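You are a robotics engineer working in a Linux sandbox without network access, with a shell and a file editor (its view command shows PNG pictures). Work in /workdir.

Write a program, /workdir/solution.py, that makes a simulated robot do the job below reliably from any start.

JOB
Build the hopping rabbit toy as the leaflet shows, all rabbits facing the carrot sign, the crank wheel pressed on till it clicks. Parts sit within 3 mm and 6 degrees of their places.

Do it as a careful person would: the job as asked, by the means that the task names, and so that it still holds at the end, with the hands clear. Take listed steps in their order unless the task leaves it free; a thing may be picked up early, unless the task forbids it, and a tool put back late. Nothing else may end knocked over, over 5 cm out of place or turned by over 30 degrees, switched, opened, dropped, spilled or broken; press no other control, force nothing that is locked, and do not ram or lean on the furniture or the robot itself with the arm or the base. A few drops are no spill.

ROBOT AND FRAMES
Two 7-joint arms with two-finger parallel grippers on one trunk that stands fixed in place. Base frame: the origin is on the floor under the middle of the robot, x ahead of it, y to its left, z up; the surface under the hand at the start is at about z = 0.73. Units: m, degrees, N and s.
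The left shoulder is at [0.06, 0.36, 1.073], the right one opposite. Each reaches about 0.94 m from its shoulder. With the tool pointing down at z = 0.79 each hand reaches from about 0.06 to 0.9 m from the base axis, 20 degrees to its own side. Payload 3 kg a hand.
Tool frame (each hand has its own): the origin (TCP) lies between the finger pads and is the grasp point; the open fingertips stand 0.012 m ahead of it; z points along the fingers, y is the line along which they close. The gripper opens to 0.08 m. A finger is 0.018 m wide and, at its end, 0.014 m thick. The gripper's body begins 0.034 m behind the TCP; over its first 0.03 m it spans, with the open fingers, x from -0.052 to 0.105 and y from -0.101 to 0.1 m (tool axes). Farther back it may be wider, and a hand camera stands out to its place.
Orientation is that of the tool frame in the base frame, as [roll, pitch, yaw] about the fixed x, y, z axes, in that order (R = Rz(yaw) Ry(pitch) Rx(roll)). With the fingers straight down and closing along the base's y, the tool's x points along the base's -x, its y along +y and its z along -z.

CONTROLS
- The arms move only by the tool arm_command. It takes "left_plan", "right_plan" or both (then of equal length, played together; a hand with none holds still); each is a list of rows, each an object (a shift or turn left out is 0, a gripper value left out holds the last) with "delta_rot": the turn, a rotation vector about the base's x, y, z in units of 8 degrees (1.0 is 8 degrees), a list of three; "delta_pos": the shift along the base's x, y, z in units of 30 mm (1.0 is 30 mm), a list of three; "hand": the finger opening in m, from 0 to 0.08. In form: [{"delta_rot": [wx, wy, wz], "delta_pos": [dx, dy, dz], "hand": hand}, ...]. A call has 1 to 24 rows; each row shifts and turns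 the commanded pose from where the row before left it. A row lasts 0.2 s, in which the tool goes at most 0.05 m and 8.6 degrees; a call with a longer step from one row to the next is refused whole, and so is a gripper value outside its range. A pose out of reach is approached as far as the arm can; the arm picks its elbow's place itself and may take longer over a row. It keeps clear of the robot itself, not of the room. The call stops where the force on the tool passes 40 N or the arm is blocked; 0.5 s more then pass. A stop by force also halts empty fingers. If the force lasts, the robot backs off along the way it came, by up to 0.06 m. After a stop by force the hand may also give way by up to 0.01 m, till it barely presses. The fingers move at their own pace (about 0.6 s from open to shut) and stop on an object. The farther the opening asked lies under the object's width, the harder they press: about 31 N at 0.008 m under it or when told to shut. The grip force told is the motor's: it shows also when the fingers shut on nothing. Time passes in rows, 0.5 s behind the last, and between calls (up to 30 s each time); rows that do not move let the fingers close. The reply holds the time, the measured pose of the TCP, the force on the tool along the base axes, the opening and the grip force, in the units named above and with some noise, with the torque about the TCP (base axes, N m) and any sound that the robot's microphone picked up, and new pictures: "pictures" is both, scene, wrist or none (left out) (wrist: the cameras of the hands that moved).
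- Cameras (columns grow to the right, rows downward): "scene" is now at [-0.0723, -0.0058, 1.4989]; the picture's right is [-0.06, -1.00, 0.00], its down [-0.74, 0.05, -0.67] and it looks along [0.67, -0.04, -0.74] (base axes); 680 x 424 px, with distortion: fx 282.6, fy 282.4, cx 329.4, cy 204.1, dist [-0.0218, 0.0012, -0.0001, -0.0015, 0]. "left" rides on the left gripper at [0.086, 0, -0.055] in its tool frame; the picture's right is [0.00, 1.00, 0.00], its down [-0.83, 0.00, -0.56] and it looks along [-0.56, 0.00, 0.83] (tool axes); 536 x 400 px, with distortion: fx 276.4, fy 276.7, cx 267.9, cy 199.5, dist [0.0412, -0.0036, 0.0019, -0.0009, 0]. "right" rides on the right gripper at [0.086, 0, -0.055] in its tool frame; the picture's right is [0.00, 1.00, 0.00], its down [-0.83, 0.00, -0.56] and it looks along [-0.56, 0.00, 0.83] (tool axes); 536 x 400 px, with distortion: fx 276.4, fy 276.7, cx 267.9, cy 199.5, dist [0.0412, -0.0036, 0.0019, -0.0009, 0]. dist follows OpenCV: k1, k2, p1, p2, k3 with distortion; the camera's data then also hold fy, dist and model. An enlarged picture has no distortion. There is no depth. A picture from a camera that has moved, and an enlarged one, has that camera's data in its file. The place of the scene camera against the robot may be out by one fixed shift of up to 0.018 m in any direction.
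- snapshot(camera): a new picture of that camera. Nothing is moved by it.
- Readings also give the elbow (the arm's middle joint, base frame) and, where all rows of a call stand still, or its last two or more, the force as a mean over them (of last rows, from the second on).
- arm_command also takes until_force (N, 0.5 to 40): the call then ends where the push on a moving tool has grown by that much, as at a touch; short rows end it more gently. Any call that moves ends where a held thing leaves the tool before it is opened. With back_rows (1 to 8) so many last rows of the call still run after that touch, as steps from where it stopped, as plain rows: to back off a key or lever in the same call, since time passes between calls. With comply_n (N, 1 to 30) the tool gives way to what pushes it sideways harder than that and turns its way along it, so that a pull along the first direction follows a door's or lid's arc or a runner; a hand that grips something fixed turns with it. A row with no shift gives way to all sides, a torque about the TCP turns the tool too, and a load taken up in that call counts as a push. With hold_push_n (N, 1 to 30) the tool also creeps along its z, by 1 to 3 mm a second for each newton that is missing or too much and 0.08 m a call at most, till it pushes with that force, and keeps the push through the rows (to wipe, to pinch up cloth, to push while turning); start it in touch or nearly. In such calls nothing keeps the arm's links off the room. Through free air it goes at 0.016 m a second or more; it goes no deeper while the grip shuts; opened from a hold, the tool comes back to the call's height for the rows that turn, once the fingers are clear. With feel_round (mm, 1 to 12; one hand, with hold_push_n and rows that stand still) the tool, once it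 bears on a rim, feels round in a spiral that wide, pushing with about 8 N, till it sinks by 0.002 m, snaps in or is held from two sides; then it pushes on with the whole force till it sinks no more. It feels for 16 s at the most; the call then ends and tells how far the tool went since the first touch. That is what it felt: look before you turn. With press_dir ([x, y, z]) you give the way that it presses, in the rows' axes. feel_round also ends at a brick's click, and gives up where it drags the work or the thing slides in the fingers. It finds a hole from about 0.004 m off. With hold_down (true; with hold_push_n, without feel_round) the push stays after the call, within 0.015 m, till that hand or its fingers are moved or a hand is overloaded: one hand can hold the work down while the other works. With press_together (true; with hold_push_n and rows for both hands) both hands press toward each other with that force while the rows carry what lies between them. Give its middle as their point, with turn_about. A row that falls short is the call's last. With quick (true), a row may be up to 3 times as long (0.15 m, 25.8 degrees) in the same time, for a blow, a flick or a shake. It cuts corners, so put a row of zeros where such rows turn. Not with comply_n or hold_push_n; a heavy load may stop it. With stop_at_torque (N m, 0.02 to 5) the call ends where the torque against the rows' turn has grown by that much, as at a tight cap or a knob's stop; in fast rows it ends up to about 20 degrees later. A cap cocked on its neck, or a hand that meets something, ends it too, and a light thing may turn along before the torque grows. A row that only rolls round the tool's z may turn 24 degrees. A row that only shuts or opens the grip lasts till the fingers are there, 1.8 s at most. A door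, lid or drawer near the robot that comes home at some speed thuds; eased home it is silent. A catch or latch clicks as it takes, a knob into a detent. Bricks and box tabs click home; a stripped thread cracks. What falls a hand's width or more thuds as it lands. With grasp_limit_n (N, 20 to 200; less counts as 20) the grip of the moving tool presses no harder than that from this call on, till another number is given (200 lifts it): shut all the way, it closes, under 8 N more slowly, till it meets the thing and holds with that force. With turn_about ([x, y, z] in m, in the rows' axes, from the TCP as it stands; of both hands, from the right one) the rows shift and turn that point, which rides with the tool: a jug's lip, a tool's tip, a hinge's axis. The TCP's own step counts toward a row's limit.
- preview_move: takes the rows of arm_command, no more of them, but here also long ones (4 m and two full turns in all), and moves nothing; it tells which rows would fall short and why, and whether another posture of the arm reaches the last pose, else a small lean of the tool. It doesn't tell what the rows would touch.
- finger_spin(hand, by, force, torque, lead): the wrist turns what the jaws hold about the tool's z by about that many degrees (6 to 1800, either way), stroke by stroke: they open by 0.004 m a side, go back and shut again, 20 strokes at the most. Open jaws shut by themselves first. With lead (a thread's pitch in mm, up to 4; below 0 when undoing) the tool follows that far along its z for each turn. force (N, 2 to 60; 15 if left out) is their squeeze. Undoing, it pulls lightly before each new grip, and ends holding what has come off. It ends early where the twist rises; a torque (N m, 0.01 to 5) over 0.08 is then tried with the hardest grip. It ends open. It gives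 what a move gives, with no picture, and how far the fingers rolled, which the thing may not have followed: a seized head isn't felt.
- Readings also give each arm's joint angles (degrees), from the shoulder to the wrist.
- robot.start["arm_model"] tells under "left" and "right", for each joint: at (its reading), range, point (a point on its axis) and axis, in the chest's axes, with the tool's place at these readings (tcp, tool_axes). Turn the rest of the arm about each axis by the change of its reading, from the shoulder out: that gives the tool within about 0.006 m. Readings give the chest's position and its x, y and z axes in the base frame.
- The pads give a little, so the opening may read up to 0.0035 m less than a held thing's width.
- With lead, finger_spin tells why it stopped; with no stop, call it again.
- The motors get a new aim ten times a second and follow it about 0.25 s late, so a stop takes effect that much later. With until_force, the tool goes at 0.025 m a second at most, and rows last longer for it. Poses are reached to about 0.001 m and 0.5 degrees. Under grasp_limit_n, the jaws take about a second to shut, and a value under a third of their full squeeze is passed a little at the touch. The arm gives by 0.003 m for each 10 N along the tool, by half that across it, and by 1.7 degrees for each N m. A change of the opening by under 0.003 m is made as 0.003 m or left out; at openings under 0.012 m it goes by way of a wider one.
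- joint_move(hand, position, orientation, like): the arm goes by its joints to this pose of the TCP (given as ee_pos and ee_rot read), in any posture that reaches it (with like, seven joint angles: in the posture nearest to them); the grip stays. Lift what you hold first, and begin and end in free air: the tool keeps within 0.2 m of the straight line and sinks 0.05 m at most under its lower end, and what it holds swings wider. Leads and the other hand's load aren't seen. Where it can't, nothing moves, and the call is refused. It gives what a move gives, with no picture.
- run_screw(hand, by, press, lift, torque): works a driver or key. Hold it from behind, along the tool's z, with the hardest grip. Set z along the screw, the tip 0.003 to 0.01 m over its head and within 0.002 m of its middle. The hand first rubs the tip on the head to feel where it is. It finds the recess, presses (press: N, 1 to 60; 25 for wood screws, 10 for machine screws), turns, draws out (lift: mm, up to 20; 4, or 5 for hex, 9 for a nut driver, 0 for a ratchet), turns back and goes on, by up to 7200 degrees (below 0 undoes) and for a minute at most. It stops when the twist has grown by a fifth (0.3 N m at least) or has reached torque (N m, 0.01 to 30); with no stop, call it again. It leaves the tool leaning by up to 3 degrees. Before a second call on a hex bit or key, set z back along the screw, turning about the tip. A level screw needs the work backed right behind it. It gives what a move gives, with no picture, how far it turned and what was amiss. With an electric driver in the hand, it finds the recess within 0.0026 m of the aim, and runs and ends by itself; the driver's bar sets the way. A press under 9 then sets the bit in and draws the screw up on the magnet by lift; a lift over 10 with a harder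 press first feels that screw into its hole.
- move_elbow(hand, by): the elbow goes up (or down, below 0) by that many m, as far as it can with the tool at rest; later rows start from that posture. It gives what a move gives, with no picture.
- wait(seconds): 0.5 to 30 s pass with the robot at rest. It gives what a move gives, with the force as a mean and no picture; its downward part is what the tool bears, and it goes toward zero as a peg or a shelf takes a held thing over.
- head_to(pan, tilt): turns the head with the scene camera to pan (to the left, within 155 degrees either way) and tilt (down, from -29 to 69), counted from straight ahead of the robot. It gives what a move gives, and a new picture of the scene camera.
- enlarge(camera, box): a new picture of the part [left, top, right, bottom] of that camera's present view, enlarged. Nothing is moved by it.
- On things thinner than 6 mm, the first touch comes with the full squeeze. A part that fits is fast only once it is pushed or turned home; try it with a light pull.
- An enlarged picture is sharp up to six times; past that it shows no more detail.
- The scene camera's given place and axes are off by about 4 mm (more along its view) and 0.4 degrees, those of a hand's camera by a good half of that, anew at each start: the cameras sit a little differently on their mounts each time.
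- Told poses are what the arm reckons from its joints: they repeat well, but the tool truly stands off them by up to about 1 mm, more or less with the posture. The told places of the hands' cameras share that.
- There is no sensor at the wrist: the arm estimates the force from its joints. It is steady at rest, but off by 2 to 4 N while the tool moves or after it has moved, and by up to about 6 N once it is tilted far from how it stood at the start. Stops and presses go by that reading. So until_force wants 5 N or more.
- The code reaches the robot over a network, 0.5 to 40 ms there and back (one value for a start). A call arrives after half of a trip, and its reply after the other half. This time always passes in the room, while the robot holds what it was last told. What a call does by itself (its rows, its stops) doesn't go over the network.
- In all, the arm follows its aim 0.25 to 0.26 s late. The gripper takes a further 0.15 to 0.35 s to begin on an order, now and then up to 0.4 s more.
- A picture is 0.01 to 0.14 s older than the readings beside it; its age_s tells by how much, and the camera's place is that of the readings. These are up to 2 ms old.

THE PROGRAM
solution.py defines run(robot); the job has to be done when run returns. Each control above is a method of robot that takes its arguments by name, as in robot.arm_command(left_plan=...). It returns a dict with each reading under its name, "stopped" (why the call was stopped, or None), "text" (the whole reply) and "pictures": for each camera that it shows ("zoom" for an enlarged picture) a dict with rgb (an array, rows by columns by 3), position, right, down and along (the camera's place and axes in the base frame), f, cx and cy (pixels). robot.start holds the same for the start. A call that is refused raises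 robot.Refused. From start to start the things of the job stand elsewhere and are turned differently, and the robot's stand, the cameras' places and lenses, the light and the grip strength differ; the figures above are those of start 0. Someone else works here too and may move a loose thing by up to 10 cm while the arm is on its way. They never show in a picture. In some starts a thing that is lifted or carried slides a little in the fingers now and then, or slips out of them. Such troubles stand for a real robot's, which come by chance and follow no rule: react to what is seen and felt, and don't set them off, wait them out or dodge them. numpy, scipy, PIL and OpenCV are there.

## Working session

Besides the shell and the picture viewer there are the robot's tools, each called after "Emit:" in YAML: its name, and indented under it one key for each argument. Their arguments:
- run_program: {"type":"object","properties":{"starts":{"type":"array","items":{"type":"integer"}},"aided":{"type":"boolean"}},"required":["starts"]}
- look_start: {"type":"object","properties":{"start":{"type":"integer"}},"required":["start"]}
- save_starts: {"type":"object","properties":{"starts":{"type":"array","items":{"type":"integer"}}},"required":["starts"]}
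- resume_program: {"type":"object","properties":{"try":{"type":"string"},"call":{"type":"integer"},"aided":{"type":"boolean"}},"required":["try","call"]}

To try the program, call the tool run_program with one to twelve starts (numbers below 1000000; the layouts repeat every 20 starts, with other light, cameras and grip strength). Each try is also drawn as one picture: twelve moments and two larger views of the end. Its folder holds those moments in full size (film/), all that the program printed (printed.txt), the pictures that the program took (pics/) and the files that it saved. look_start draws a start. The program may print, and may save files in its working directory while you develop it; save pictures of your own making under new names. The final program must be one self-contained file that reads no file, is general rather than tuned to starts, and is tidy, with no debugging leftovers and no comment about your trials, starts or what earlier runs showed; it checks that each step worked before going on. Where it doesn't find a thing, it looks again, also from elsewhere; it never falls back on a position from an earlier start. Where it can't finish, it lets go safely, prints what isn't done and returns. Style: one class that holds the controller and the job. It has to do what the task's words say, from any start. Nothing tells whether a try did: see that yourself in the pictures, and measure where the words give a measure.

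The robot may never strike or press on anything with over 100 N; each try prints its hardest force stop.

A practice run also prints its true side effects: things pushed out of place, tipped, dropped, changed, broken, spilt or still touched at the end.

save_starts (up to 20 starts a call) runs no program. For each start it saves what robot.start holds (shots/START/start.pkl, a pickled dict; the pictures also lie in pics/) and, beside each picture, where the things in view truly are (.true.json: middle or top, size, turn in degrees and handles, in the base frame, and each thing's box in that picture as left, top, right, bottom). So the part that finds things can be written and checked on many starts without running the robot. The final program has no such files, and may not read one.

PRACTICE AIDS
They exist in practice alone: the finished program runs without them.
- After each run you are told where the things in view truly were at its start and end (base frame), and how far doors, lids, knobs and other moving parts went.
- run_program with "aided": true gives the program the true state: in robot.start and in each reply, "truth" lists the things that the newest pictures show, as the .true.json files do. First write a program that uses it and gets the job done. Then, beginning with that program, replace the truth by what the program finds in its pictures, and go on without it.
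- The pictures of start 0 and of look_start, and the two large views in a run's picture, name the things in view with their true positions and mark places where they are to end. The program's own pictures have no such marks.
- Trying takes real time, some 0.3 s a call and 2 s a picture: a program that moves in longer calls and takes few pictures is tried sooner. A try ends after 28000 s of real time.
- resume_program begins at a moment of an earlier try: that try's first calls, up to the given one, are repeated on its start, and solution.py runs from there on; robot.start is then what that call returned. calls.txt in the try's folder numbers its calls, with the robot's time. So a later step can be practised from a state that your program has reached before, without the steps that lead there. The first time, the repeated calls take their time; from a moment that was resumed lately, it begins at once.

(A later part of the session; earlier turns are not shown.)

```bash
cd /workdir; cat src/40_job.py
```

```text
# ---------------------------------------------------------------- controller and job

# The tool's pose is meant on the part, a place's pose on its parent.
Hold = namedtuple("Hold", "name side tool width opening")
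Place = namedtuple("Place", "parent pose depth")
Sighting = namedtuple("Sighting", "spot guesses close_up odd")


class Setback(Exception):
    """A step did not work."""


class Lost(Exception):
    """A part is nowhere to be seen."""


class ToyBuilder:
    OTHER = {"left": "right", "right": "left"}
    OUTWARD = {"left": 1, "right": -1}
    FAST, SLOW, CREEP = 45.0, 10.0, 2.0
    TOUCH = 12.0
    CLEARANCE = 40.0
    MAT_HEIGHT = 750.0
    ATTEMPTS = 14
    SEARCH = (0, 0, 0.3, -0.3, 0.6, -0.6, 0, 0.9, -0.9, 0.3, -0.3, 1.2, -1.2)

    NEARBY = Leeway((4, 4, 2, 0.3, 0.3, 1.5), (3, 1.2, 0.6), 15, 4)
    MOVED = Leeway((4, 4, 0.3, 0.1, 0.1, 1.5), (6, 3, 1.2), 120, 30)
    IN_FINGERS = Leeway((2, 0.3, 2, 0.7, 2, 0.7), (2.5, 1, 0.4), 40, 40, ALONG_Y)
    CAMERA_ERROR = Leeway((3, 3, 3, 0.3, 0.2, 0.3), (5, 2.5, 1))

    def __init__(self, robot):
        self.robot = robot
        self.now = robot.start
        self.mount = {side: inverse(self.tool(side)) @ told_camera(robot.start["pictures"][side]) for side in self.OTHER}
        self.shoulder = {side: 1000 * np.add(robot.start["chest position"], robot.start["arm_model"][side]["point"][0])
                         for side in self.OTHER}
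        self.goal = {side: self.tool(side) for side in self.OTHER}
        self.exits = {}
        self.head = None
        self.watch = None
        self.hold = None
        self.clicked = False
        self.random = np.random.default_rng(0)
        self.shapes, self.homes = dict(SHAPES), dict(HOMES)
        self.at = {}
        self.built = ["plinth"]

    # ------------------------------------------------------------ readings and moves

    def tool(self, side):
        pose = shift(*np.multiply(self.now[side + "_ee_pos"], 1000))
        pose[:3, :3] = Rotation.from_euler("xyz", self.now[side + "_ee_rot"], degrees=True).as_matrix()
        return pose

    def gap(self, side):
        return 1000 * self.now[side + "_finger_gap"]

    def holds(self, side):
        return self.hold is not None and self.hold.side == side

    def origin(self, side):
        """The pose that the next rows count from: the last goal, unless the tool is far from it."""
        lag = offset(self.tool(side), self.goal[side])
        return self.goal[side] @ step(lag * (1.0 if np.abs(lag).max() > 1.0 else 0.3))

    def rows(self, side, path, pace, start=None):
        here = self.origin(side) if start is None else start
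        self.goal[side] = path[-1]
        return [row for leg in zip([here, *path], path) for row in rows_between(*leg, pace, 8)]

    def play(self, plans, **options):
        """Runs the rows of one hand or both; tells why they were stopped, if they were."""
        length = max(len(rows) for rows in plans.values())
        for first in range(0, length, 24):
            batch = {side + "_plan": (rows + [{}] * length)[first:min(first + 24, length)] for side, rows in plans.items()}
            self.now = self.robot.arm_command(**batch, **options)
            stopped = self.now["stopped"]
            self.clicked |= any(word in str(self.now.get("heard")) for word in ("snap", "click"))
            if stopped:
                self.now = self.robot.wait(seconds=0.5)
                self.goal = {side: self.tool(side) for side in self.OTHER}
            self.follow_hold()
            if stopped:
                return stopped
        return None

    def follow_hold(self):
        if self.hold:
            name, side, tool, width, _ = self.hold
            self.at[name] = self.tool(side) @ inverse(tool)
            if self.gap(side) < 0.4 * width:
                self.hold = None
                self.goal = {side: self.tool(side) for side in self.OTHER}
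                raise Setback(f"the {name} slipped out of the fingers")

    def move(self, side, *path, pace=FAST, opening=None, rest=2, start=None, **options):
        rows = self.rows(side, path, pace, start) + [{}] * rest
        if opening is not None:
            rows[0] = {**rows[0], "hand": opening / 1000}
        stopped = self.play({side: rows}, **options)
        if stopped:
            raise Setback(f"the {side} arm was stopped: {stopped}")

    def nudge(self, side, way):
        """Shifts the commanded pose by just this much, wherever the tool has got to."""
        self.move(side, shift(*way) @ self.goal[side], pace=self.CREEP, rest=1, start=self.goal[side])

    def feel_down(self, side, way, pace=SLOW / 2):
        """Lowers the commanded pose by this much or till the hand touches; tells whether it did."""
        rows = self.rows(side, [raised(self.goal[side], -way)], pace, self.goal[side])
        return self.play({side: rows + [{}]}, until_force=self.TOUCH) is not None

    def set_opening(self, side, opening):
        for _ in range(3):
            if not self.play({side: [{"hand": opening / 1000}, {}]}):
                return
        raise Setback(f"the {side} fingers are held up")

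    def leave(self, side, rest=0):
        """Takes the hand slowly out of the tight place that it is in, if any."""
        if side in self.exits:
            self.move(side, shift(*self.exits.pop(side)) @ self.tool(side), pace=self.SLOW * 0.7, rest=rest)

    def rise_needed(self, side, start, goal):
        """How far the straight way between two poses must be lifted to clear everything."""
        points, carried = [HAND_UNDERSIDE, cube((0, 0, 5), np.array([9, self.gap(side) / 2 + 15, 6]))], None
        if self.holds(side):
            carried = self.hold.name
            part = carry(inverse(self.hold.tool), self.shapes[carried].corners)
            points += [part + (12 - self.CLEARANCE) * pose[2, :3] for pose in (start, goal)]
        spin = rotation_vector(goal @ inverse(start))
        swept = np.vstack([carry(shift(*(start + share * (goal - start))[:3, 3]) @ turn(*share * spin)
                                 @ shift(*-start[:3, 3]) @ start, np.vstack(points)) for share in np.linspace(0, 1, 40)])
        rise = self.MAT_HEIGHT + 25 - swept[:, 2].min()
        for name in set(self.at) - {carried}:
            corners = self.corners(name)
            over = ((swept > corners.min(0) - 20) & (swept < corners.max(0) + 20))[:, :2].all(1)
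            if over.any():
                rise = max(rise, corners[:, 2].max() + 12 - swept[over, 2].min())
        return max(rise, 0.0)

    def way(self, side, here, goal):
        """Up, across and down."""
        height = min(max(here[2, 3], goal[2, 3]), self.MAT_HEIGHT + 230)
        start, end = (raised(pose, max(height - pose[2, 3], 0)) for pose in (here, goal))
        stops = [start, end]
        if abs(heading(start @ aimed(0)) - heading(end @ aimed(0))) > 135:
            stops.insert(1, shift(*(start + end)[:3, 3] / 2) @ aimed(0))
        rise = max(self.rise_needed(side, *leg) for leg in zip(stops, stops[1:]))
        stops = [raised(pose, rise) for pose in stops]
        return [stops[0], *stops, stops[-1], goal]

    def travel(self, side, goal, **options):
        self.leave(side)
        self.unwind(side, 95)
        start = self.tool(side)
        self.move(side, *self.way(side, start, goal), **options)
        if np.abs(offset(self.tool(side), goal)).max() > 6:
            self.move(side, *self.way(side, self.tool(side), start))
            raise Setback(f"the {side} arm falls short")

    def can_travel(self, side, *goals):
        """Whether the arm's joints and the other arm let the tool go to these poses in turn."""
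        path = [self.tool(side)]
        for goal in goals:
            path += self.way(side, path[-1], goal)
        rows = [row for leg in zip(path, path[1:]) for row in rows_between(*leg, 1000, 180)]
        return f"{side} hand would fall short" not in self.robot.preview_move(**{side + "_plan": rows})

    def unwind(self, side, limit):
        """Takes an arm whose upper link has twisted past the limit back to the posture that it began in."""
        angles = side + "_joint angles"
        if abs(self.now[angles][2]) > limit:
            self.move(side, *self.way(side, self.tool(side), self.parking(side)))
            self.now = self.robot.move_elbow(hand=side, by=0.1)
            with suppress(self.robot.Refused):
                self.now = self.robot.joint_move(hand=side, position=self.now[side + "_ee_pos"],
                                                 orientation=self.now[side + "_ee_rot"], like=self.robot.start[angles])
            self.goal[side] = self.tool(side)

    def spare_spot(self, side):
        """A free spot of the table beside the mat."""
        return self.at["mat"] @ shift(-40, self.OUTWARD[side] * 490, TABLE_Z)

    def parking(self, side):
        """A pose high beside the mat, so far ahead that the upper arm stands about upright."""
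        return shift(620, self.OUTWARD[side] * 490 + (self.at["mat"][1, 3] if self.at else 0), 1100) @ aimed(0)

    def park(self, side):
        """Takes the hand out of the way; with a part in it, it stays low over the table."""
        self.watch = None
        goal = self.spare_spot(side) @ shift(z=200) @ aimed(0) if self.holds(side) else self.parking(side)
        if np.linalg.norm(offset(self.tool(side), goal)) > 10:
            self.travel(side, goal, rest=0)
            self.unwind(side, 95 if self.holds(side) else 40)

    def make_room(self, side):
        self.leave(side)
        self.park(self.OTHER[side])

    # ------------------------------------------------------------ where things are

    def corners(self, *names):
        return np.vstack([carry(self.at[name], self.shapes[name].corners) for name in names])

    def around(self, *names):
        """Everything but these things."""
        return [(self.shapes[name], pose) for name, pose in self.at.items() if name not in names]

    def obstacles(self, *names):
        return [(TABLE, self.at["mat"]), (LEAFLET, self.at["mat"]), *self.around(*names)]

    def wrist(self, side, tool):
        """Where the arm's wrist is with the tool at this pose."""
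        flange = tool[:3, 3] - 207 * tool[:3, 2]
        arm = self.shoulder[side] - flange
        return flange + 88 * unit(arm - tool[:3, 2] * (arm @ tool[:3, 2]))

    def hand(self, side, tool=None, gap=None):
        tool, gap = self.tool(side) if tool is None else tool, gap or self.gap(side)
        return [(HAND, tool), (fingers(gap), tool), (WRIST, shift(*self.wrist(side, tool)))]

    def seat(self, name):
        part = PARTS[name]
        pose = shift(*np.subtract(part.seat, PARTS[part.parent].seat if part.parent in PARTS else 0))
        lift = 0.0
        if part.kind is RABBITS:
            x, y, z = carry(inverse(self.at["plinth"]), self.corners("cam shaft")).T
            lift = z[(abs(x) < 3) & (abs(y - part.seat[1]) < 10)].max(initial=part.seat[2]) - part.seat[2]
        return Place(part.parent, raised(pose, lift), part.depth - lift)

    def pose_of(self, place):
        return self.at[place.parent] @ place.pose

    def landmarks(self, place):
        """The things that a place is measured by."""
        if place.parent == "mat":
            return ["mat"]
        return [name for name in self.built if name.endswith(("deck", "guide"))] or self.built

    def sits_at(self, name, place, along=2.5):
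        kind = PARTS[name].kind
        limits = 2.5, along, 9 if kind is RABBITS else 2.5, 5, 180 if kind.form == "round" else 5, 5
        return any((np.abs(offset(self.at[name] @ twin, self.pose_of(place))) < limits).all() for twin in kind.twins)

    def unroll_shaft(self):
        """Takes the shaft's roll into its shape, since it may lie in the walls any way round."""
        pose = self.at["cam shaft"]
        roll = turn(y=np.degrees(np.arctan2(-pose[2, 0], pose[2, 2])))
        self.shapes["cam shaft"] = joined((self.shapes["cam shaft"], roll))
        self.at["cam shaft"] = pose @ inverse(roll)

    # ------------------------------------------------------------ looking

    def look(self, side, *close_ups):
        """The hand camera's picture, and an enlarged one around each set of points."""
        tool = self.tool(side)
        camera, scene = tool @ self.mount[side], [(fingers(self.gap(side)), tool), *self.hand(self.OTHER[side])]
        views = [as_view(self.robot.snapshot(camera=side)["pictures"][side], camera, scene)]
        for points in close_ups:
            box = box_around(views[0], points)
            if box:
                views.append(as_view(self.robot.enlarge(camera=side, box=box)["pictures"]["zoom"], camera, scene))
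        return views

    def look_from_head(self, points):
        """An enlarged picture of the head's camera around these points."""
        box = box_around(self.head, points, 8, 1 / 6)
        reply = self.robot.enlarge(camera="scene", box=box) if box else self.robot.snapshot(camera="scene")
        return as_view(reply["pictures"]["zoom" if box else "scene"], self.head.camera, self.hand("left") + self.hand("right"))

    def facing(self, side, target, yaw, lean, distance=330):
        """The tool's pose from which the hand's camera looks at the target."""
        camera = aimed(yaw, lean) @ self.mount[side]
        return shift(*(target - camera[:3, 3] - distance * camera[:3, 2])) @ aimed(yaw, lean)

    def misplacement(self, names, views, leeway, frame=None, least=FOUND):
        """The move that takes these things, as one, to where the views show them; the leeway is the frame's."""
        frame = self.at[names[0]] if frame is None else frame
        thing = joined(*[(self.shapes[name], inverse(frame) @ self.at[name]) for name in names])
        found = find(thing, frame, views, self.around(*names), leeway)
        if found.match < least:
            raise Setback(f"the {names[0]} is not where it should be")
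        return found.pose @ inverse(frame)

    def measure(self, names, views, leeway, along=(), **options):
        """Measures these things as one; some others may go along with them."""
        change = self.misplacement(names, views, leeway, **options)
        for name in {*names, *along}:
            self.at[name] = change @ self.at[name]

    def measure_place(self, place, views):
        along = () if place.parent == "mat" else self.built
        self.measure(self.landmarks(place), views, self.NEARBY, along, least=0.45)

    def set_right(self, view, names, leeway=CAMERA_ERROR, **options):
        """The view with its camera moved so that it sees these things where they are known to be."""
        return view._replace(camera=inverse(self.misplacement(names, [view], leeway, **options)) @ view.camera)

    def post_watch(self, place):
        """Brings the free hand to where it sees the held part's face, which the holding hand sees edge on."""
        holder = self.hold.side
        side, across = self.OTHER[holder], heading(self.tool(holder) @ aimed(0)) + 90
< truncated lines 306-629 >
...lf.exits[side] = (backed(grasp(), 45) - grasp())[:3, 3]
        self.move(side, backed(grasp(), 35), grasp(), pace=self.SLOW, until_force=self.TOUCH)
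        self.measure([name], self.look(side, self.corners(name)), Leeway((1, 1, 1, 0.3, 0.3, 1), (2, 0.8)), least=0.45)
        if np.abs(offset(grasp(), self.tool(side))[:3]).max() > 1.0:
            self.move(side, grasp())
        self.set_opening(side, 0)
        if not max(0.4 * hold.width, hold.width - 5) < self.gap(side) < hold.width + 3:
            self.set_opening(side, hold.opening)
            raise Setback(f"the fingers did not close on the {name}")
        self.hold = hold
        self.exits[side] = 0, 0, 32

    def release(self):
        hold, self.hold = self.hold, None
        tool = self.tool(hold.side)
        self.exits[hold.side] = (backed(tool, 40) - tool)[:3, 3]
        self.set_opening(hold.side, hold.opening)
        self.leave(hold.side, rest=2)

    def release_at(self, place):
        name, side = self.hold.name, self.hold.side
        self.release()
        views = self.look(side, self.corners(name))
        self.check(name, place, self.watch_views(name) + views)

    def carry_to(self, pose):
        self.make_room(self.hold.side)
        self.travel(self.hold.side, pose @ self.hold.tool)

    def bring(self, *poses, pace=SLOW / 2, **options):
        self.move(self.hold.side, *[pose @ self.hold.tool for pose in poses], pace=pace, **options)

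    def line_up(self, pose, point):
        """Brings a point of the held part right over its place in this pose; bobbing keeps the joints from sticking."""
        for bob in (1.5, -1.5) * 5:
            miss = (carry(pose, point) - carry(self.at[self.hold.name], point)) * [1, 1, 0]
            if (np.abs(miss @ pose[:3, :2]) < PARTS[self.hold.name].kind.within).all():
                return
            self.nudge(self.hold.side, 0.55 * miss + [0, 0, bob])

    def peck(self, pose, point, depth):
        """From over its place, lowers a point of the held part to this depth under the pose; backs off if it does not go in."""
        name, side, point = self.hold.name, self.hold.side, np.array(point, float)
        self.bring(raised(pose, 2), pace=self.CREEP)
        self.line_up(pose, point)
        way = (carry(self.at[name], point) - carry(pose, point))[2] + depth
        self.nudge(side, (0, 0, -way))
        self.measure_held(self.look(side))
        miss = carry(self.at[name], point) - carry(pose, point)
        if miss[2] < -depth / 2 and np.abs(np.r_[miss[:2], offset(self.at[name], pose)[3:]]).max() < 2.5:
            return True
        self.nudge(side, (0, 0, max(way, 2 - miss[2])))
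        return False

    def insert(self, place):
        name, side = self.hold.name, self.hold.side
        kind = PARTS[name].kind
        tight = np.eye(3)[int(kind.within[0] >= kind.within[1])]
        self.carry_to(raised(self.pose_of(place), place.depth + self.CLEARANCE))
        if kind.form == "flat":
            self.post_watch(place)
        self.aim(place)
        self.exits[side] = 0, 0, place.depth + 10
        self.bring(raised(self.pose_of(place), place.depth + 4), until_force=self.TOUCH)
        for aside in self.SEARCH:
            self.aim(place)
            if self.peck(raised(self.pose_of(place), place.depth) @ shift(*aside * tight), (0, 0, 0), 4):
                break
        else:
            raise Setback(f"the {name} does not go in")
        bottom = self.pose_of(place)[2, 3]
        if not self.feel_down(side, self.at[name][2, 3] - bottom - 3):
            self.feel_down(side, self.at[name][2, 3] - bottom + (-1.5 if kind is RABBITS else 1.5), self.CREEP)
        if self.at[name][2, 3] > bottom + (12 if kind is RABBITS else 4):
            raise Setback(f"the {name} is held up on its way in")
        self.release_at(place)

    def set_down(self, place):
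        side = self.hold.side
        self.carry_to(raised(self.pose_of(place), self.CLEARANCE))
        self.measure_held(self.look(side))
        self.exits[side] = 0, 0, self.CLEARANCE
        self.bring(raised(self.pose_of(place), 10), until_force=self.TOUCH)
        self.feel_down(side, 11.5, self.CREEP)
        self.release_at(place)

    # ------------------------------------------------------------ the crank wheel

    def push_on_brace(self):
        return float(np.dot(self.now["left_force"], self.at["cam shaft"][:3, 1]))

    def brace_shaft(self):
        """Sets the left fingers astride the shaft, behind the middle cam; tells the idle reading of the push on them."""
        def fork(back):
            return levelled(self.at["cam shaft"]) @ shift(0, CAM_Y[1] + 7.5 + back, -1) @ aimed(-90, 20) @ shift(9, 0, -10)

        self.travel("left", raised(fork(8), 45), opening=15)
        self.measure_place(self.seat("crank wheel"), self.look("left"))
        self.exits["left"] = 4 * self.at["cam shaft"][:3, 1] + [0, 0, 60]
        self.move("left", raised(fork(8), 35), fork(6), fork(0.5), pace=self.SLOW)
        return self.push_on_brace()

    def squeeze_hands(self, way):
        """Moves both hands by this much toward each other along the shaft."""
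        along = self.at["cam shaft"][:3, 1]
        self.play({side: [{"delta_pos": list(-sign * way * along / 4 / 30)}] * 4 + [{}] for side, sign in self.OUTWARD.items()})

    def fit_crank(self, place):
        def before(back, across=0.0, up=0.0):
            return self.pose_of(place) @ shift(across, -back, up)

        self.clicked = False
        self.carry_to(before(55))
        idle = self.brace_shaft()
        for across, up in ((0, 0.2), (0, 1.3), (0, -1), (1.2, 0.2), (-1.2, 0.2)):
            self.measure_held(self.look("right", self.corners("crank wheel")))
            self.exits["right"] = -45 * self.at["cam shaft"][:3, 1]
            self.bring(before(21))
            views = self.look("right", cube(before(0)[:3, 3], 22))
            self.measure_held(views)
            self.measure(["right wall"], views, Leeway((2, 2, 2, 1, 0.1, 0.3), (4, 2, 0.8, 0.4)))
            self.at["cam shaft"][2, 3] = self.at["right wall"][2, 3] + PARTS["cam shaft"].seat[2] - PARTS["right wall"].seat[2]
            self.measure(["cam shaft"], views, Leeway((1, 2, 0.01, 0.01, 0.3, 0.2), (3, 1.2, 0.5)), least=0.45)
            self.bring(before(17, across, up), before(5, across, up), pace=self.CREEP)
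            if self.push_on_brace() - idle < 3:
                break
            self.bring(before(55))
        else:
            raise Setback("the crank wheel does not go on")
        self.bring(before(0, 0, up), pace=self.CREEP)
        self.release()
        self.check("crank wheel", place, self.look("right", self.corners("crank wheel")), along=10)
        self.press_crank(idle)

    def press_crank(self, idle):
        """Presses the wheel on with the shut right fingers against the bracing left ones, till it clicks."""
        place = self.seat("crank wheel")

        def presser(back):
            return levelled(self.pose_of(place)) @ shift(0, -17 - back, 0) @ aimed(-90, -15) @ shift(-9, 0, -10)

        self.travel("right", raised(presser(16), 40), opening=0)
        self.exits["right"] = [0, 0, 30] - 25 * self.at["cam shaft"][:3, 1]
        self.move("right", raised(presser(16), 10), presser(12), presser(0), pace=self.SLOW / 2)
        way = 0.0
        while not self.clicked and way < 22 and self.push_on_brace() - idle < 31:
            self.squeeze_hands(2.0)
            way += 2.0
        self.squeeze_hands(-way - 3)
        self.leave("left")
        self.leave("right")
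        self.set_opening("right", 60)
        views = self.look("right", self.corners("crank wheel"))
        self.measure(["right wall"], views, self.NEARBY, self.built)
        self.check("crank wheel", place, views)
        if not self.clicked:
            raise Setback("the crank wheel did not click")
        self.centre_handle()

    def centre_handle(self):
        """Turns the crank's handle straight down by closing the fingers loosely round it."""
        handle = levelled(self.pose_of(self.seat("crank wheel"))) @ shift(0, -31, -14)
        tool = handle @ aimed(-90, -15) @ shift(z=-7)
        if "deck" in self.built:
            tool = handle @ aimed(90, 35) @ shift(z=-7)
        back = shift(*-45 * tool[:3, 2])
        self.travel("right", back @ tool, opening=45)
        self.exits["right"] = back[:3, 3]
        self.move("right", tool, pace=self.SLOW, until_force=self.TOUCH)
        for opening in (25, 11, 45):
            self.set_opening("right", opening)
        self.at["crank wheel"] = levelled(self.at["crank wheel"])

    # ------------------------------------------------------------ the deck

    def tab_places(self):
        """How far the tabs of the left and the right wall stand to the left of their places, seen from the head."""
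        view = self.look_from_head(carry(self.at["plinth"], np.array([(0, 130, 0), (0, -150, 0), (0, 0, 130)])))
        view = self.set_right(view, ["deck"])
        self.head = self.head._replace(camera=view.camera)
        self.measure(["plinth"], [view], Leeway((3, 3, 0.1, 0.05, 0.05, 1), (5, 2.5, 1), 15, 4), self.built)
        places = []
        for name in ("left wall", "right wall"):
            self.at[name] = self.pose_of(self.seat(name))
            tab = carry(self.at[name], np.array([0, 0, 108]))
            change = self.misplacement([name], [view], Leeway((0.2, 0.3, 0.2, 2, 0.1, 0.1), (4, 2, 1)), least=0.5)
            places.append((carry(change, tab) - tab) @ self.at[name][:3, 1])
        return places

    def fit_deck(self, place):
        """Sets the deck aslant on the left wall's tabs, then on the right wall's, then lowers it."""
        def aslant(along, y, height):
            return self.pose_of(place) @ shift(0, along + y, height) @ turn(x=-2) @ shift(y=-y)

        side = self.hold.side
        self.carry_to(aslant(0, WALL_Y, place.depth + self.CLEARANCE))
        self.measure_held(self.look(side))
        self.exits[side] = 0, 0, place.depth + 15
        self.bring(aslant(0, WALL_Y, place.depth + 9), until_force=self.TOUCH)
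        for end, y in enumerate((WALL_Y, -WALL_Y)):
            for aside in self.SEARCH:
                self.measure_held(self.look(side))
                along = self.tab_places()[end] + aside
                if self.peck(aslant(along, y, place.depth), (0, y, 0), 3.4):
                    break
            else:
                raise Setback("the deck does not go on")
        self.bring(raised(self.pose_of(place), 5), raised(self.pose_of(place), -1.5), pace=self.CREEP)
        self.release_at(place)

    # ------------------------------------------------------------ the job

    def deliver(self, place):
        if place.depth == 0:
            self.set_down(place)
        elif place.parent == "cam shaft":
            self.fit_crank(place)
        elif self.hold.name == "deck":
            self.fit_deck(place)
        else:
            self.insert(place)

    def recover(self, name, place, failures):
        """Gets the hands clear and finds things again; gives the place to try next with a part still held."""
        for side in self.OTHER:
            self.leave(side)
        if self.hold and failures > 1:
            self.resurvey(name)
        if self.hold:
            places = [each for each in (place, *self.places(name)) if failures < 3 or each.parent == "mat"]
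            place = next((each for each in places if failures < 5 and self.suits(self.hold, each)), None)
            if place:
                return place
            self.withdraw()
            self.let_go()
        self.resurvey(name)
        if name == "crank wheel" and self.clicked:
            self.at[name] = self.pose_of(self.seat(name))
        else:
            self.locate(name)
        return None

    def mount_part(self, name, failures=0):
        place = None
        for _ in range(self.ATTEMPTS):
            try:
                if failures:
                    place = self.recover(name, place, failures)
                if self.hold:
                    self.deliver(place)
                elif name == "crank wheel" and not self.clicked and self.sits_at(name, self.seat(name), along=10):
                    self.make_room("left")
                    self.press_crank(self.brace_shaft())
                elif not self.sits_at(name, self.seat(name)):
                    hold, place = self.plan(name)
                    self.pick(hold)
                    failures = 0
                    self.deliver(place)
                failures = 0
                if self.sits_at(name, self.seat(name)):
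                    self.built.append(name)
                    return
            except (Setback, self.robot.Refused) as trouble:
                print(f"{trouble}; trying again")
                failures += 1
        raise Setback(f"the {name} could not be put in its place")

    def inspect(self):
        """Looks the toy over. Figures that do not sit right no longer count as built; a turned crank is turned back."""
        self.look_over("right", self.facing("right", raised(self.at["plinth"], 90)[:3, 3], 40, 25))
        self.measure(self.built, self.look("right", self.corners(*self.built)), self.NEARBY, least=0.45)
        for name in [name for name in PARTS if name.endswith(("rabbit", "sign"))]:
            try:
                self.check(name, self.seat(name), self.look("right", self.corners(name))[-1:])
            except Setback as trouble:
                print(trouble)
                self.built.remove(name)
        self.check("crank wheel", self.seat("crank wheel"), self.look("right", self.corners("crank wheel"))[-1:])
        if abs(offset(self.at["crank wheel"], self.at["plinth"])[4]) > 5:
            self.centre_handle()

    def build(self):
        self.find_kit()
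        for doubts in range(3):
            for name in PARTS:
                if name not in self.built:
                    self.mount_part(name, doubts)
            self.inspect()
            if len(self.built) > len(PARTS):
                return

    def run(self):
        for stage in (self.build, self.withdraw, self.let_go, self.withdraw):
            try:
                stage()
            except (Setback, Lost, self.robot.Refused) as trouble:
                print(trouble)
        missing = [name for name in PARTS if name not in self.built]
        print("Not done: " + ", ".join(missing) if missing else "The toy is built.")

    def withdraw(self):
        """Takes both hands clear, a free one first."""
        for side in self.OTHER:
            self.leave(side)
        for side in sorted(self.OTHER, key=self.holds):
            self.park(side)

    def let_go(self):
        """Puts a part that is still held down by touch, however it hangs in the fingers."""
        if self.hold:
            self.feel_down(self.hold.side, self.tool(self.hold.side)[2, 3] - self.spare_spot(self.hold.side)[2, 3] - 14)
            self.release()


def run(robot):
    ToyBuilder(robot).run()
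```

```bash
cd /workdir; sed -n 305,470p src/40_job.py
```

```text
        side, across = self.OTHER[holder], heading(self.tool(holder) @ aimed(0)) + 90
        target = raised(self.pose_of(place), place.depth + 55)[:3, 3]
        posts = [self.facing(side, target, across + back + aside, 25) for back in (0, 180) for aside in (-30, 30)]
        crowd = self.obstacles() + [body for height in (0, -50) for body in self.hand(holder, raised(self.tool(holder), height))]
        for post in sorted(posts, key=lambda pose: np.linalg.norm(pose[:3, 3] - self.shoulder[side])):
            free = self.strain(side, post, 0) < np.inf and not collide(self.hand(side, post @ shift(-20, 0, 20), 80), crowd)
            if free and self.can_travel(side, post):
                self.travel(side, post, opening=80)
                self.watch = side, place
                return

    def watch_views(self, name):
        """The watching hand's close-up of the part and its place, if that hand is at its post."""
        if self.watch is None:
            return []
        side, place = self.watch
        mouth = raised(self.pose_of(place), place.depth)[:3, 3]
        view = self.look(side, np.vstack([self.corners(name), cube(mouth, np.array([45, 45, 10]))]))[-1]
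        return [self.set_right(view, self.landmarks(place), frame=shift(*mouth))]

    def measure_held(self, views):
        name, side, before, *_ = self.hold
        self.measure([name], self.watch_views(name) + views, self.IN_FINGERS, frame=self.tool(side))
        self.hold = self.hold._replace(tool=inverse(self.at[name]) @ self.tool(side))
        if np.abs(offset(self.hold.tool, before)).max() > 8:
            raise Setback(f"the {name} has slid in the fingers")

    def aim(self, place):
        """Measures the place and the held part in the same pictures."""
        views = self.look(self.hold.side, cube(raised(self.pose_of(place), place.depth + 10)[:3, 3], 30))
        self.measure_place(place, views)
        self.measure_held(views)

    def check(self, name, place, views, along=2.5):
        """Measures a part that should sit at this place."""
        kind = PARTS[name].kind
        roll = 10 if kind.form == "round" else 1.5
        self.measure([name], views, Leeway((1.5, 2, 2, 1.5, roll, 1.5), (4, 2, 0.8), 14, 4 * roll, kind.shape.prisms[-1].frame))
        if not self.sits_at(name, place, along):
            raise Setback(f"the {name} does not sit right")
        if kind is SHAFTS:
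            self.unroll_shaft()
        elif kind is not CRANKS:
            self.at[name] = self.pose_of(place)

    # ------------------------------------------------------------ finding the kit

    def calibrate(self, side):
        """Finds where the camera sits on the hand from its view of the open fingers."""
        tool, pads = self.tool(side), pad_edges(self.gap(side))
        halves = [carry(tool, pads.corners[pads.corners[:, 1] * sign > 0]) for sign in (1, -1)]
        views = [view._replace(scene=()) for view in self.look(side, *halves)]
        guesses = search(pads, [raised(tool, height) for height in (-4, -2, 0, 2, 4)], views[0], 8, grain=0.3)
        black = np.array([(9, sign * (self.gap(side) / 2 + 7.5), z) for sign in (1, -1) for z in (-2, 2, 6)])
        fits = [fit(pads, guess, views, (3, 3, 3, 0.25, 0.25, 0.25), spans=(1.5, 0.6, 0.25), prior=tool)
                for guess in guesses]
        found = max(fits, key=lambda each: each.match - colour_at(views[0], carry(each.pose, black)).mean() / 200)
        if found.match > FOUND:
            self.mount[side] = inverse(found.pose) @ views[0].camera

    def survey(self, picture):
        """Finds the mat with the kit on it, first in the head's picture, then from both hands."""
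        self.head = as_view(picture, told_camera(picture), self.hand("left") + self.hand("right"))
        rough, score = find_mat(self.head, self.MAT_HEIGHT)
        if score < 0.25:
            raise Setback("the mat is not in sight")
        seen = mat = levelled(fit(KIT, rough, [self.head], (20, 20, 1, 0.3, 0.3, 3), spans=(25, 12, 6)).pose)
        self.play({side: [{"hand": 0.08}] + self.rows(side, [mat @ shift(-60, sign * 200, 230) @ aimed(0)], self.FAST) + [{}] * 3
                   for side, sign in self.OUTWARD.items()})
        for side in self.OTHER:
            self.calibrate(side)
            views = self.look(side)
            guesses = search(KIT, [mat @ turn(z=yaw) for yaw in (-2, 0, 2)], views[0], 60, count=2, grain=0.8)
            found = best_fit(KIT, guesses, views, (5, 5, 5, 0.3, 0.3, 2), [(HOLDERS, mat)], (8, 4, 2, 1))
            if found.match < 0.5:
                raise Setback("the kit is not on the mat")
            mat = levelled(found.pose)
        self.at = {name: mat @ shift(*home) for name, home in self.homes.items()}
        self.head = self.head._replace(camera=mat @ inverse(seen) @ self.head.camera)
        self.head = self.set_right(self.head, list(self.at), Leeway((25, 25, 25, 0.4, 0.4, 1), (16, 10, 6, 6)), least=0)
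        self.tell_rabbits()

    def tell_rabbits(self):
        """Names the rabbits in the holders by their colours and sees which way each one faces."""
        tints = {"yellow rabbit": (0, 1, -1), "pink rabbit": (1, -1, 0), "white rabbit": (0, 0, 0)}
        view = self.look("left", self.corners(*tints))[-1]
        seen = []
        for name in tints:
            poses = [self.at[name], self.at[name] @ turn(z=180)]
            matches = [fit(RABBIT, pose, [view], (2, 2, 1, 1, 1, 2), self.around(name), (3, 1.2)).match for pose in poses]
            colour = np.median(colour_at(view, carry(self.at[name], cube((-2.5, 0, 78), np.array([0, 6, 5])))), 0)
            seen.append((colour / colour.sum(), poses[int(matches[1] > matches[0] + 0.15)], self.homes[name]))
        for name, tint in tints.items():
            _, self.at[name], self.homes[name] = seen.pop(int(np.argmax([entry[0] @ tint for entry in seen])))

    def find_kit(self):
        pan, tilt_down = self.robot.start["head pan, tilt"]
        picture = self.robot.start["pictures"]["scene"]
        for aside in (0, 25, -25, 50, -50, 0):
            try:
                return self.survey(picture)
            except Setback as trouble:
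                print(f"{trouble}; looking again")
            for side in self.OTHER:
                self.park(side)
            picture = self.robot.head_to(pan=pan + aside, tilt=tilt_down)["pictures"]["scene"]
        raise Setback("the kit was not found")

    # ------------------------------------------------------------ finding things again

    def look_over(self, side, tool):
        self.make_room(side)
        self.travel(side, tool, opening=80)

    def nearer_hand(self, point):
        return "left" if carry(inverse(self.at["mat"]), point)[1] > 0 else "right"

    def resurvey(self, name):
        """Measures the mat and the toy anew with a free hand, since both lie loose."""
        side = self.OTHER[self.hold.side] if self.hold else self.nearer_hand(self.at[name][:3, 3])
        self.look_over(side, self.facing(side, self.at["plinth"][:3, 3], -20 * self.OUTWARD[side], 0, 380))
        views = self.look(side, self.corners(*self.built))
        self.measure(["mat", *[other for other in PARTS if other not in (name, *self.built)]], views[:1], self.MOVED, least=0.45)
        self.measure(self.built, views, self.MOVED, least=0.45)

    def lookouts(self, *targets):
        """Hands and their poses for looking at the targets, first from the front, then from the side."""
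        for yaw, target in product((-25, 35, -85), targets):
            side = self.nearer_hand(target)
            tool = self.facing(side, target, yaw * self.OUTWARD[side], 0, 350)
            if self.strain(side, tool, 0) < np.inf:
                yield side, tool

    def overview(self, side, name):
        """The hand's picture, with the camera set right by the things other than this part, and what is odd in it."""
        view = self.set_right(self.look(side)[0], [other for other in self.at if other != name], least=0)
        return view, oddness(view, self.at["mat"], self.around(name, "mat"))

    def close_up(self, side, view, name, *centres):
        half = 0.8 * bounding_ball(self.shapes[name])[1] + 20
        return self.look(side, np.vstack([cube(centre, half) for centre in centres]))[-1]._replace(camera=view.camera)

    def sightings(self, name, side, likely):
        """Where the hand's camera may be seeing the part: near one of the likely poses, or anywhere."""
        thing, others, (view, odd) = self.shapes[name], self.obstacles(name), self.overview(side, name)
        middle, radius = bounding_ball(thing)
        found = []
        for pose in likely:
            if in_frame(view, project(view, carry(pose, middle))[0], 0):
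                close_up = self.close_up(side, view, name, carry(pose, middle))
                pose, match = likeliest(thing, [pose], [close_up], others)
                if match > PLAUSIBLE:
                    found.append(Sighting(carry(pose, middle), [pose], close_up, odd))
        return found + [Sighting(spot, [], self.close_up(side, view, name, spot), odd) for spot in odd_spots(odd, others, radius)]

    def confirm(self, name, sighting):
        """Looks at a sighting from elsewhere and fits the part to both views."""
        thing, others, spot = self.shapes[name], self.obstacles(name), sighting.spot
        middle, _ = bounding_ball(thing)
        sight, nearby = unit(spot - sighting.odd.camera[:3, 3]), cube(spot + [0, 0, 15], 10)

        def worth(lookout):
            eye = (lookout[1] @ self.mount[lookout[0]])[:3, 3]
            return (in_sight(nearby, eye, others).mean() + 0.1) * min(np.linalg.norm(np.cross(eye - spot, sight)), 180)

        side, tool = max(self.lookouts(spot), key=worth, default=(None, None))
```

```bash
cd /workdir; sed -n 470,640p src/40_job.py
```

```text
        side, tool = max(self.lookouts(spot), key=worth, default=(None, None))
        if side is None:
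            return Fit(None, 0.0)
        self.look_over(side, tool)
        view, odd = self.overview(side, name)
        guesses = sighting.guesses + by_silhouettes(thing, PARTS[name].kind.twins, spot, [sighting.odd, odd], self.random)
        close_up = self.close_up(side, view, name, *[carry(guess, middle) for guess in guesses[:3]])
        return likeliest(thing, guesses, [sighting.close_up, close_up], others)

    def locate(self, name):
        """Seeks a part that may have fallen or been moved."""
        likely = [self.at[name], self.pose_of(self.seat(name)), self.at["mat"] @ shift(*self.homes[name])]
        targets = [likely[0][:3, 3] + np.clip((likely[2] - likely[0])[:3, 3] / 2, -150, 150), *[self.spare_spot(side)[:3, 3] for side in self.OTHER]]
        for side, tool in 2 * list(self.lookouts(*[np.r_[target[:2], self.MAT_HEIGHT] for target in targets])):
            self.look_over(side, tool)
            for sighting in self.sightings(name, side, likely):
                found = self.confirm(name, sighting)
                if found.match > PLAUSIBLE:
                    self.at[name] = max((found.pose @ twin for twin in PARTS[name].kind.twins), key=lambda pose: np.sum(pose[:3, :3] * likely[1][:3, :3]))
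                    if name == "cam shaft":
                        self.unroll_shaft()
                    return
        raise Lost(f"the {name} was not found")

    # ------------------------------------------------------------ choosing how to take a part

    def strain(self, side, tool, rise):
        """How awkward a pose of the tool and the rise from it are for the arm."""
        lean, yaw = tilt(tool @ aimed(0)), abs(heading(tool @ aimed(0)))
        if lean > 61 or yaw > 135 or carry(tool, HAND.corners)[:, 2].min() < self.MAT_HEIGHT + TABLE_Z:
            return np.inf
        spare = 719 - max(np.linalg.norm(self.wrist(side, raised(tool, height)) - self.shoulder[side]) for height in (0, rise))
        return np.inf if spare < 2 else lean + yaw / 10 + 20 * max(12 - spare, 0)

    def has_room(self, hold, pose):
        """Whether the hand can come to the part at this pose, see it, close on it and leave it."""
        thing, others, tool = self.shapes[hold.name], self.obstacles(hold.name), pose @ hold.tool
        if collide(self.hand(hold.side, tool, hold.width + 3), [(thing, pose)]) or collide([(fingers(hold.width - 3), tool)], others):
            return False
        if any(collide(self.hand(hold.side, backed(tool, way), hold.opening), [*others, (thing, pose)]) for way in (0, 15, 35)):
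            return False
        return in_sight(carry(pose, thing.corners), (tool @ self.mount[hold.side])[:3, 3], others).mean() > 0.1

    def strain_at(self, hold, place):
        if place.parent == "cam shaft":
            usual = next(self.usual_holds(hold.name, None))[1]
            if hold.side != usual.side or np.abs(offset(hold.tool, usual.tool)).max() > 8:
                return np.inf
        return self.strain(hold.side, self.pose_of(place) @ hold.tool, place.depth + self.CLEARANCE)

    def suits(self, hold, place):
        return self.strain_at(hold, place) < np.inf and self.has_room(hold, self.pose_of(place))

    def usual_holds(self, name, _):
        kind = PARTS[name].kind
        for order, grip in enumerate(kind.grips):
            for lean in range(grip.leans[0], grip.leans[1] + 1, 5):
                tool = shift(*grip.point) @ shift(z=lean / 10) @ aimed(grip.yaw, lean) @ shift(z=-GROOVE)
                yield 12 * order, Hold(name, grip.side, tool, kind.width, kind.width + 18)

    def all_holds(self, name, pose):
        """The usual holds, and pinches from every side with the fingertips more or less far past their point."""
        yield from self.usual_holds(name, pose)
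        for pinch, flip, angle in product(PARTS[name].kind.pinches, (0, 180), np.arange(0, 360, 7.5)):
            tool = pose @ shift(*pinch.point) @ turn(y=pinch.roll) @ aimed(pinch.yaw + flip, angle) @ shift(z=-GROOVE)
            if tool[2, 2] < -0.45:
                for side, bite in product(self.OTHER, (7, 4, 1.7)):
                    way = 10 * abs(tool[2, 0]) - 7 * tool[2, 2] - bite
                    yield 60 - 5 * bite, Hold(name, side, inverse(pose) @ backed(tool, way), pinch.width, pinch.width + 9)

    def within_reach(self, holds, name, pose):
        """The holds that the arms reach with the part at this pose, each with its cost and the part's pose."""
        starts = enumerate(pose @ twin for twin in PARTS[name].kind.twins)
        takes = [(cost + bool(order) + self.strain(hold.side, start @ hold.tool, 60), hold, start)
                 for order, start in starts for cost, hold in holds(name, start)]
        return [take for take in takes if take[0] < np.inf]

    def options(self, takes, place):
        """Those of the holds that get the part to the place, easiest first, each with the part's pose."""
        rated = sorted(((cost + self.strain_at(hold, place), hold, start) for cost, hold, start in takes), key=lambda take: take[0])
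        return ((hold, start) for cost, hold, start in rated
                if cost < np.inf and self.has_room(hold, self.pose_of(place)) and self.has_room(hold, start))

    def places(self, name):
        """The part's seat, then the places where it can be put down to be taken anew."""
        kind = PARTS[name].kind
        seats = [name] + [other for other in PARTS if PARTS[other].kind is kind and other not in (name, *self.built)]
        spots = [inverse(self.at["mat"]) @ self.spare_spot(side) @ yaw @ turn(*rest)
                 for rest in (*kind.rests, rotation_vector(self.at[name])) for side in self.OTHER for yaw in spun(8)]
        return [*map(self.seat, seats), Place("mat", shift(*self.homes[name]), kind.sunk),
                *[Place("mat", resting(self.shapes[name], spot, TABLE_Z), 0) for spot in spots]]

    def plan(self, name):
        """A hold on the part, and the first of its places that it can be taken to and from which a way leads on."""
        places = self.places(name)

        @cache
        def leads_on(holds, index):
            takes = self.within_reach(holds, name, self.pose_of(places[index])) if index else []
            return index == 0 or any(any(self.options(takes, places[earlier])) and leads_on(holds, earlier) for earlier in range(index))

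        for holds in (self.usual_holds, self.all_holds):
            unusual = holds == self.all_holds
            for side in self.OTHER if unusual else ():
                self.park(side)
            takes = [take for take in self.within_reach(holds, name, squared(self.at[name])) if self.has_room(*take[1:])]
            for index, place in enumerate(places):
                option = next(((hold, start) for hold, start in islice(self.options(takes, place), 8) if not unusual
                               or self.can_travel(hold.side, start @ hold.tool, self.pose_of(place) @ hold.tool)), None)
                if option and leads_on(holds, index):
                    hold, self.at[name] = option
                    return hold, place
        self.push_aside(name)
        raise Setback(f"no hand can take the {name} from where it was")

    def push_strokes(self, name, way):
        """Hands and the ends of their strokes, lowest first, that push the part this way and touch nothing else."""
        part, others = [(self.shapes[name], self.at[name])], self.obstacles(name)
        points = carry(self.at[name], filling(self.shapes[name], 300))
        middle, along = points.mean(0), unit(way)
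        in_line = np.abs(np.cross(points - middle, along)[:, 2]) < 18
        behind = middle + along * (((points[in_line] - middle) @ along).min(initial=0) - 24)
        heights = np.arange(points[:, 2].min() - 3, points[:, 2].max(), 1.5)
        for height, lean, yaw, side in product(heights, (0, 20, -20, 45, -40), (0, 45, -45, 90, -90), self.OTHER):
            start = resting(fingers(0), shift(*behind) @ aimed(yaw, lean), height)
            stroke = [shift(*share * (way + 12 * along)) @ start for share in np.linspace(0, 1, 5)]
            if (self.strain(side, start, 45) + self.strain(side, stroke[-1], 45) < np.inf
                    and not any(collide(self.hand(side, raised(tool, -1.5), 1), others) for tool in stroke)
                    and not any(collide(self.hand(side, raised(start, rise), 1), others + part) for rise in (0, 15, 35))
                    and any(collide([(fingers(0), raised(tool, 1.5))], part) for tool in stroke)):
                yield side, start, stroke[-1]

    def push_aside(self, name):
        """Pushes a part with the shut fingertips to where there is room to take it."""
        points, mat = carry(self.at[name], filling(self.shapes[name], 300)), self.at["mat"]
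        depth = carry(inverse(mat), points.mean(0))[0]
        for direction in self.random.permutation(spun(12)):
            way = 50 * (mat @ direction)[:3, 0]
            if (abs(depth + 50 * direction[0, 0]) < max(abs(depth) + 1, 140)
                    and all(inside(points + share * way + [0, 0, 4], self.obstacles(name)).mean() < 0.02 for share in (0.3, 0.6, 1))
                    and any(self.has_room(*take[1:]) for take in self.within_reach(self.all_holds, name, shift(*way) @ self.at[name]))):
                for side, start, end in self.push_strokes(name, way):
                    self.travel(side, raised(start, 45), opening=0)
                    self.exits[side] = 0, 0, 45
                    self.move(side, raised(start, 35), start, end, pace=self.SLOW / 2, until_force=self.TOUCH)
                    self.at[name] = shift(*way) @ self.at[name]
                    return

    # ------------------------------------------------------------ handling parts

    def pick(self, hold):
        name, side = hold.name, hold.side

        def grasp():
            return squared(self.at[name]) @ hold.tool

        self.make_room(side)
        self.travel(side, backed(grasp(), 45), opening=hold.opening)
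        self.measure([name], self.look(side, self.corners(name)), self.NEARBY)
        self.exits[side] = (backed(grasp(), 45) - grasp())[:3, 3]
        self.move(side, backed(grasp(), 35), grasp(), pace=self.SLOW, until_force=self.TOUCH)
        self.measure([name], self.look(side, self.corners(name)), Leeway((1, 1, 1, 0.3, 0.3, 1), (2, 0.8)), least=0.45)
        if np.abs(offset(grasp(), self.tool(side))[:3]).max() > 1.0:
            self.move(side, grasp())
        self.set_opening(side, 0)
        if not max(0.4 * hold.width, hold.width - 5) < self.gap(side) < hold.width + 3:
            self.set_opening(side, hold.opening)
            raise Setback(f"the fingers did not close on the {name}")
        self.hold = hold
        self.exits[side] = 0, 0, 32
```

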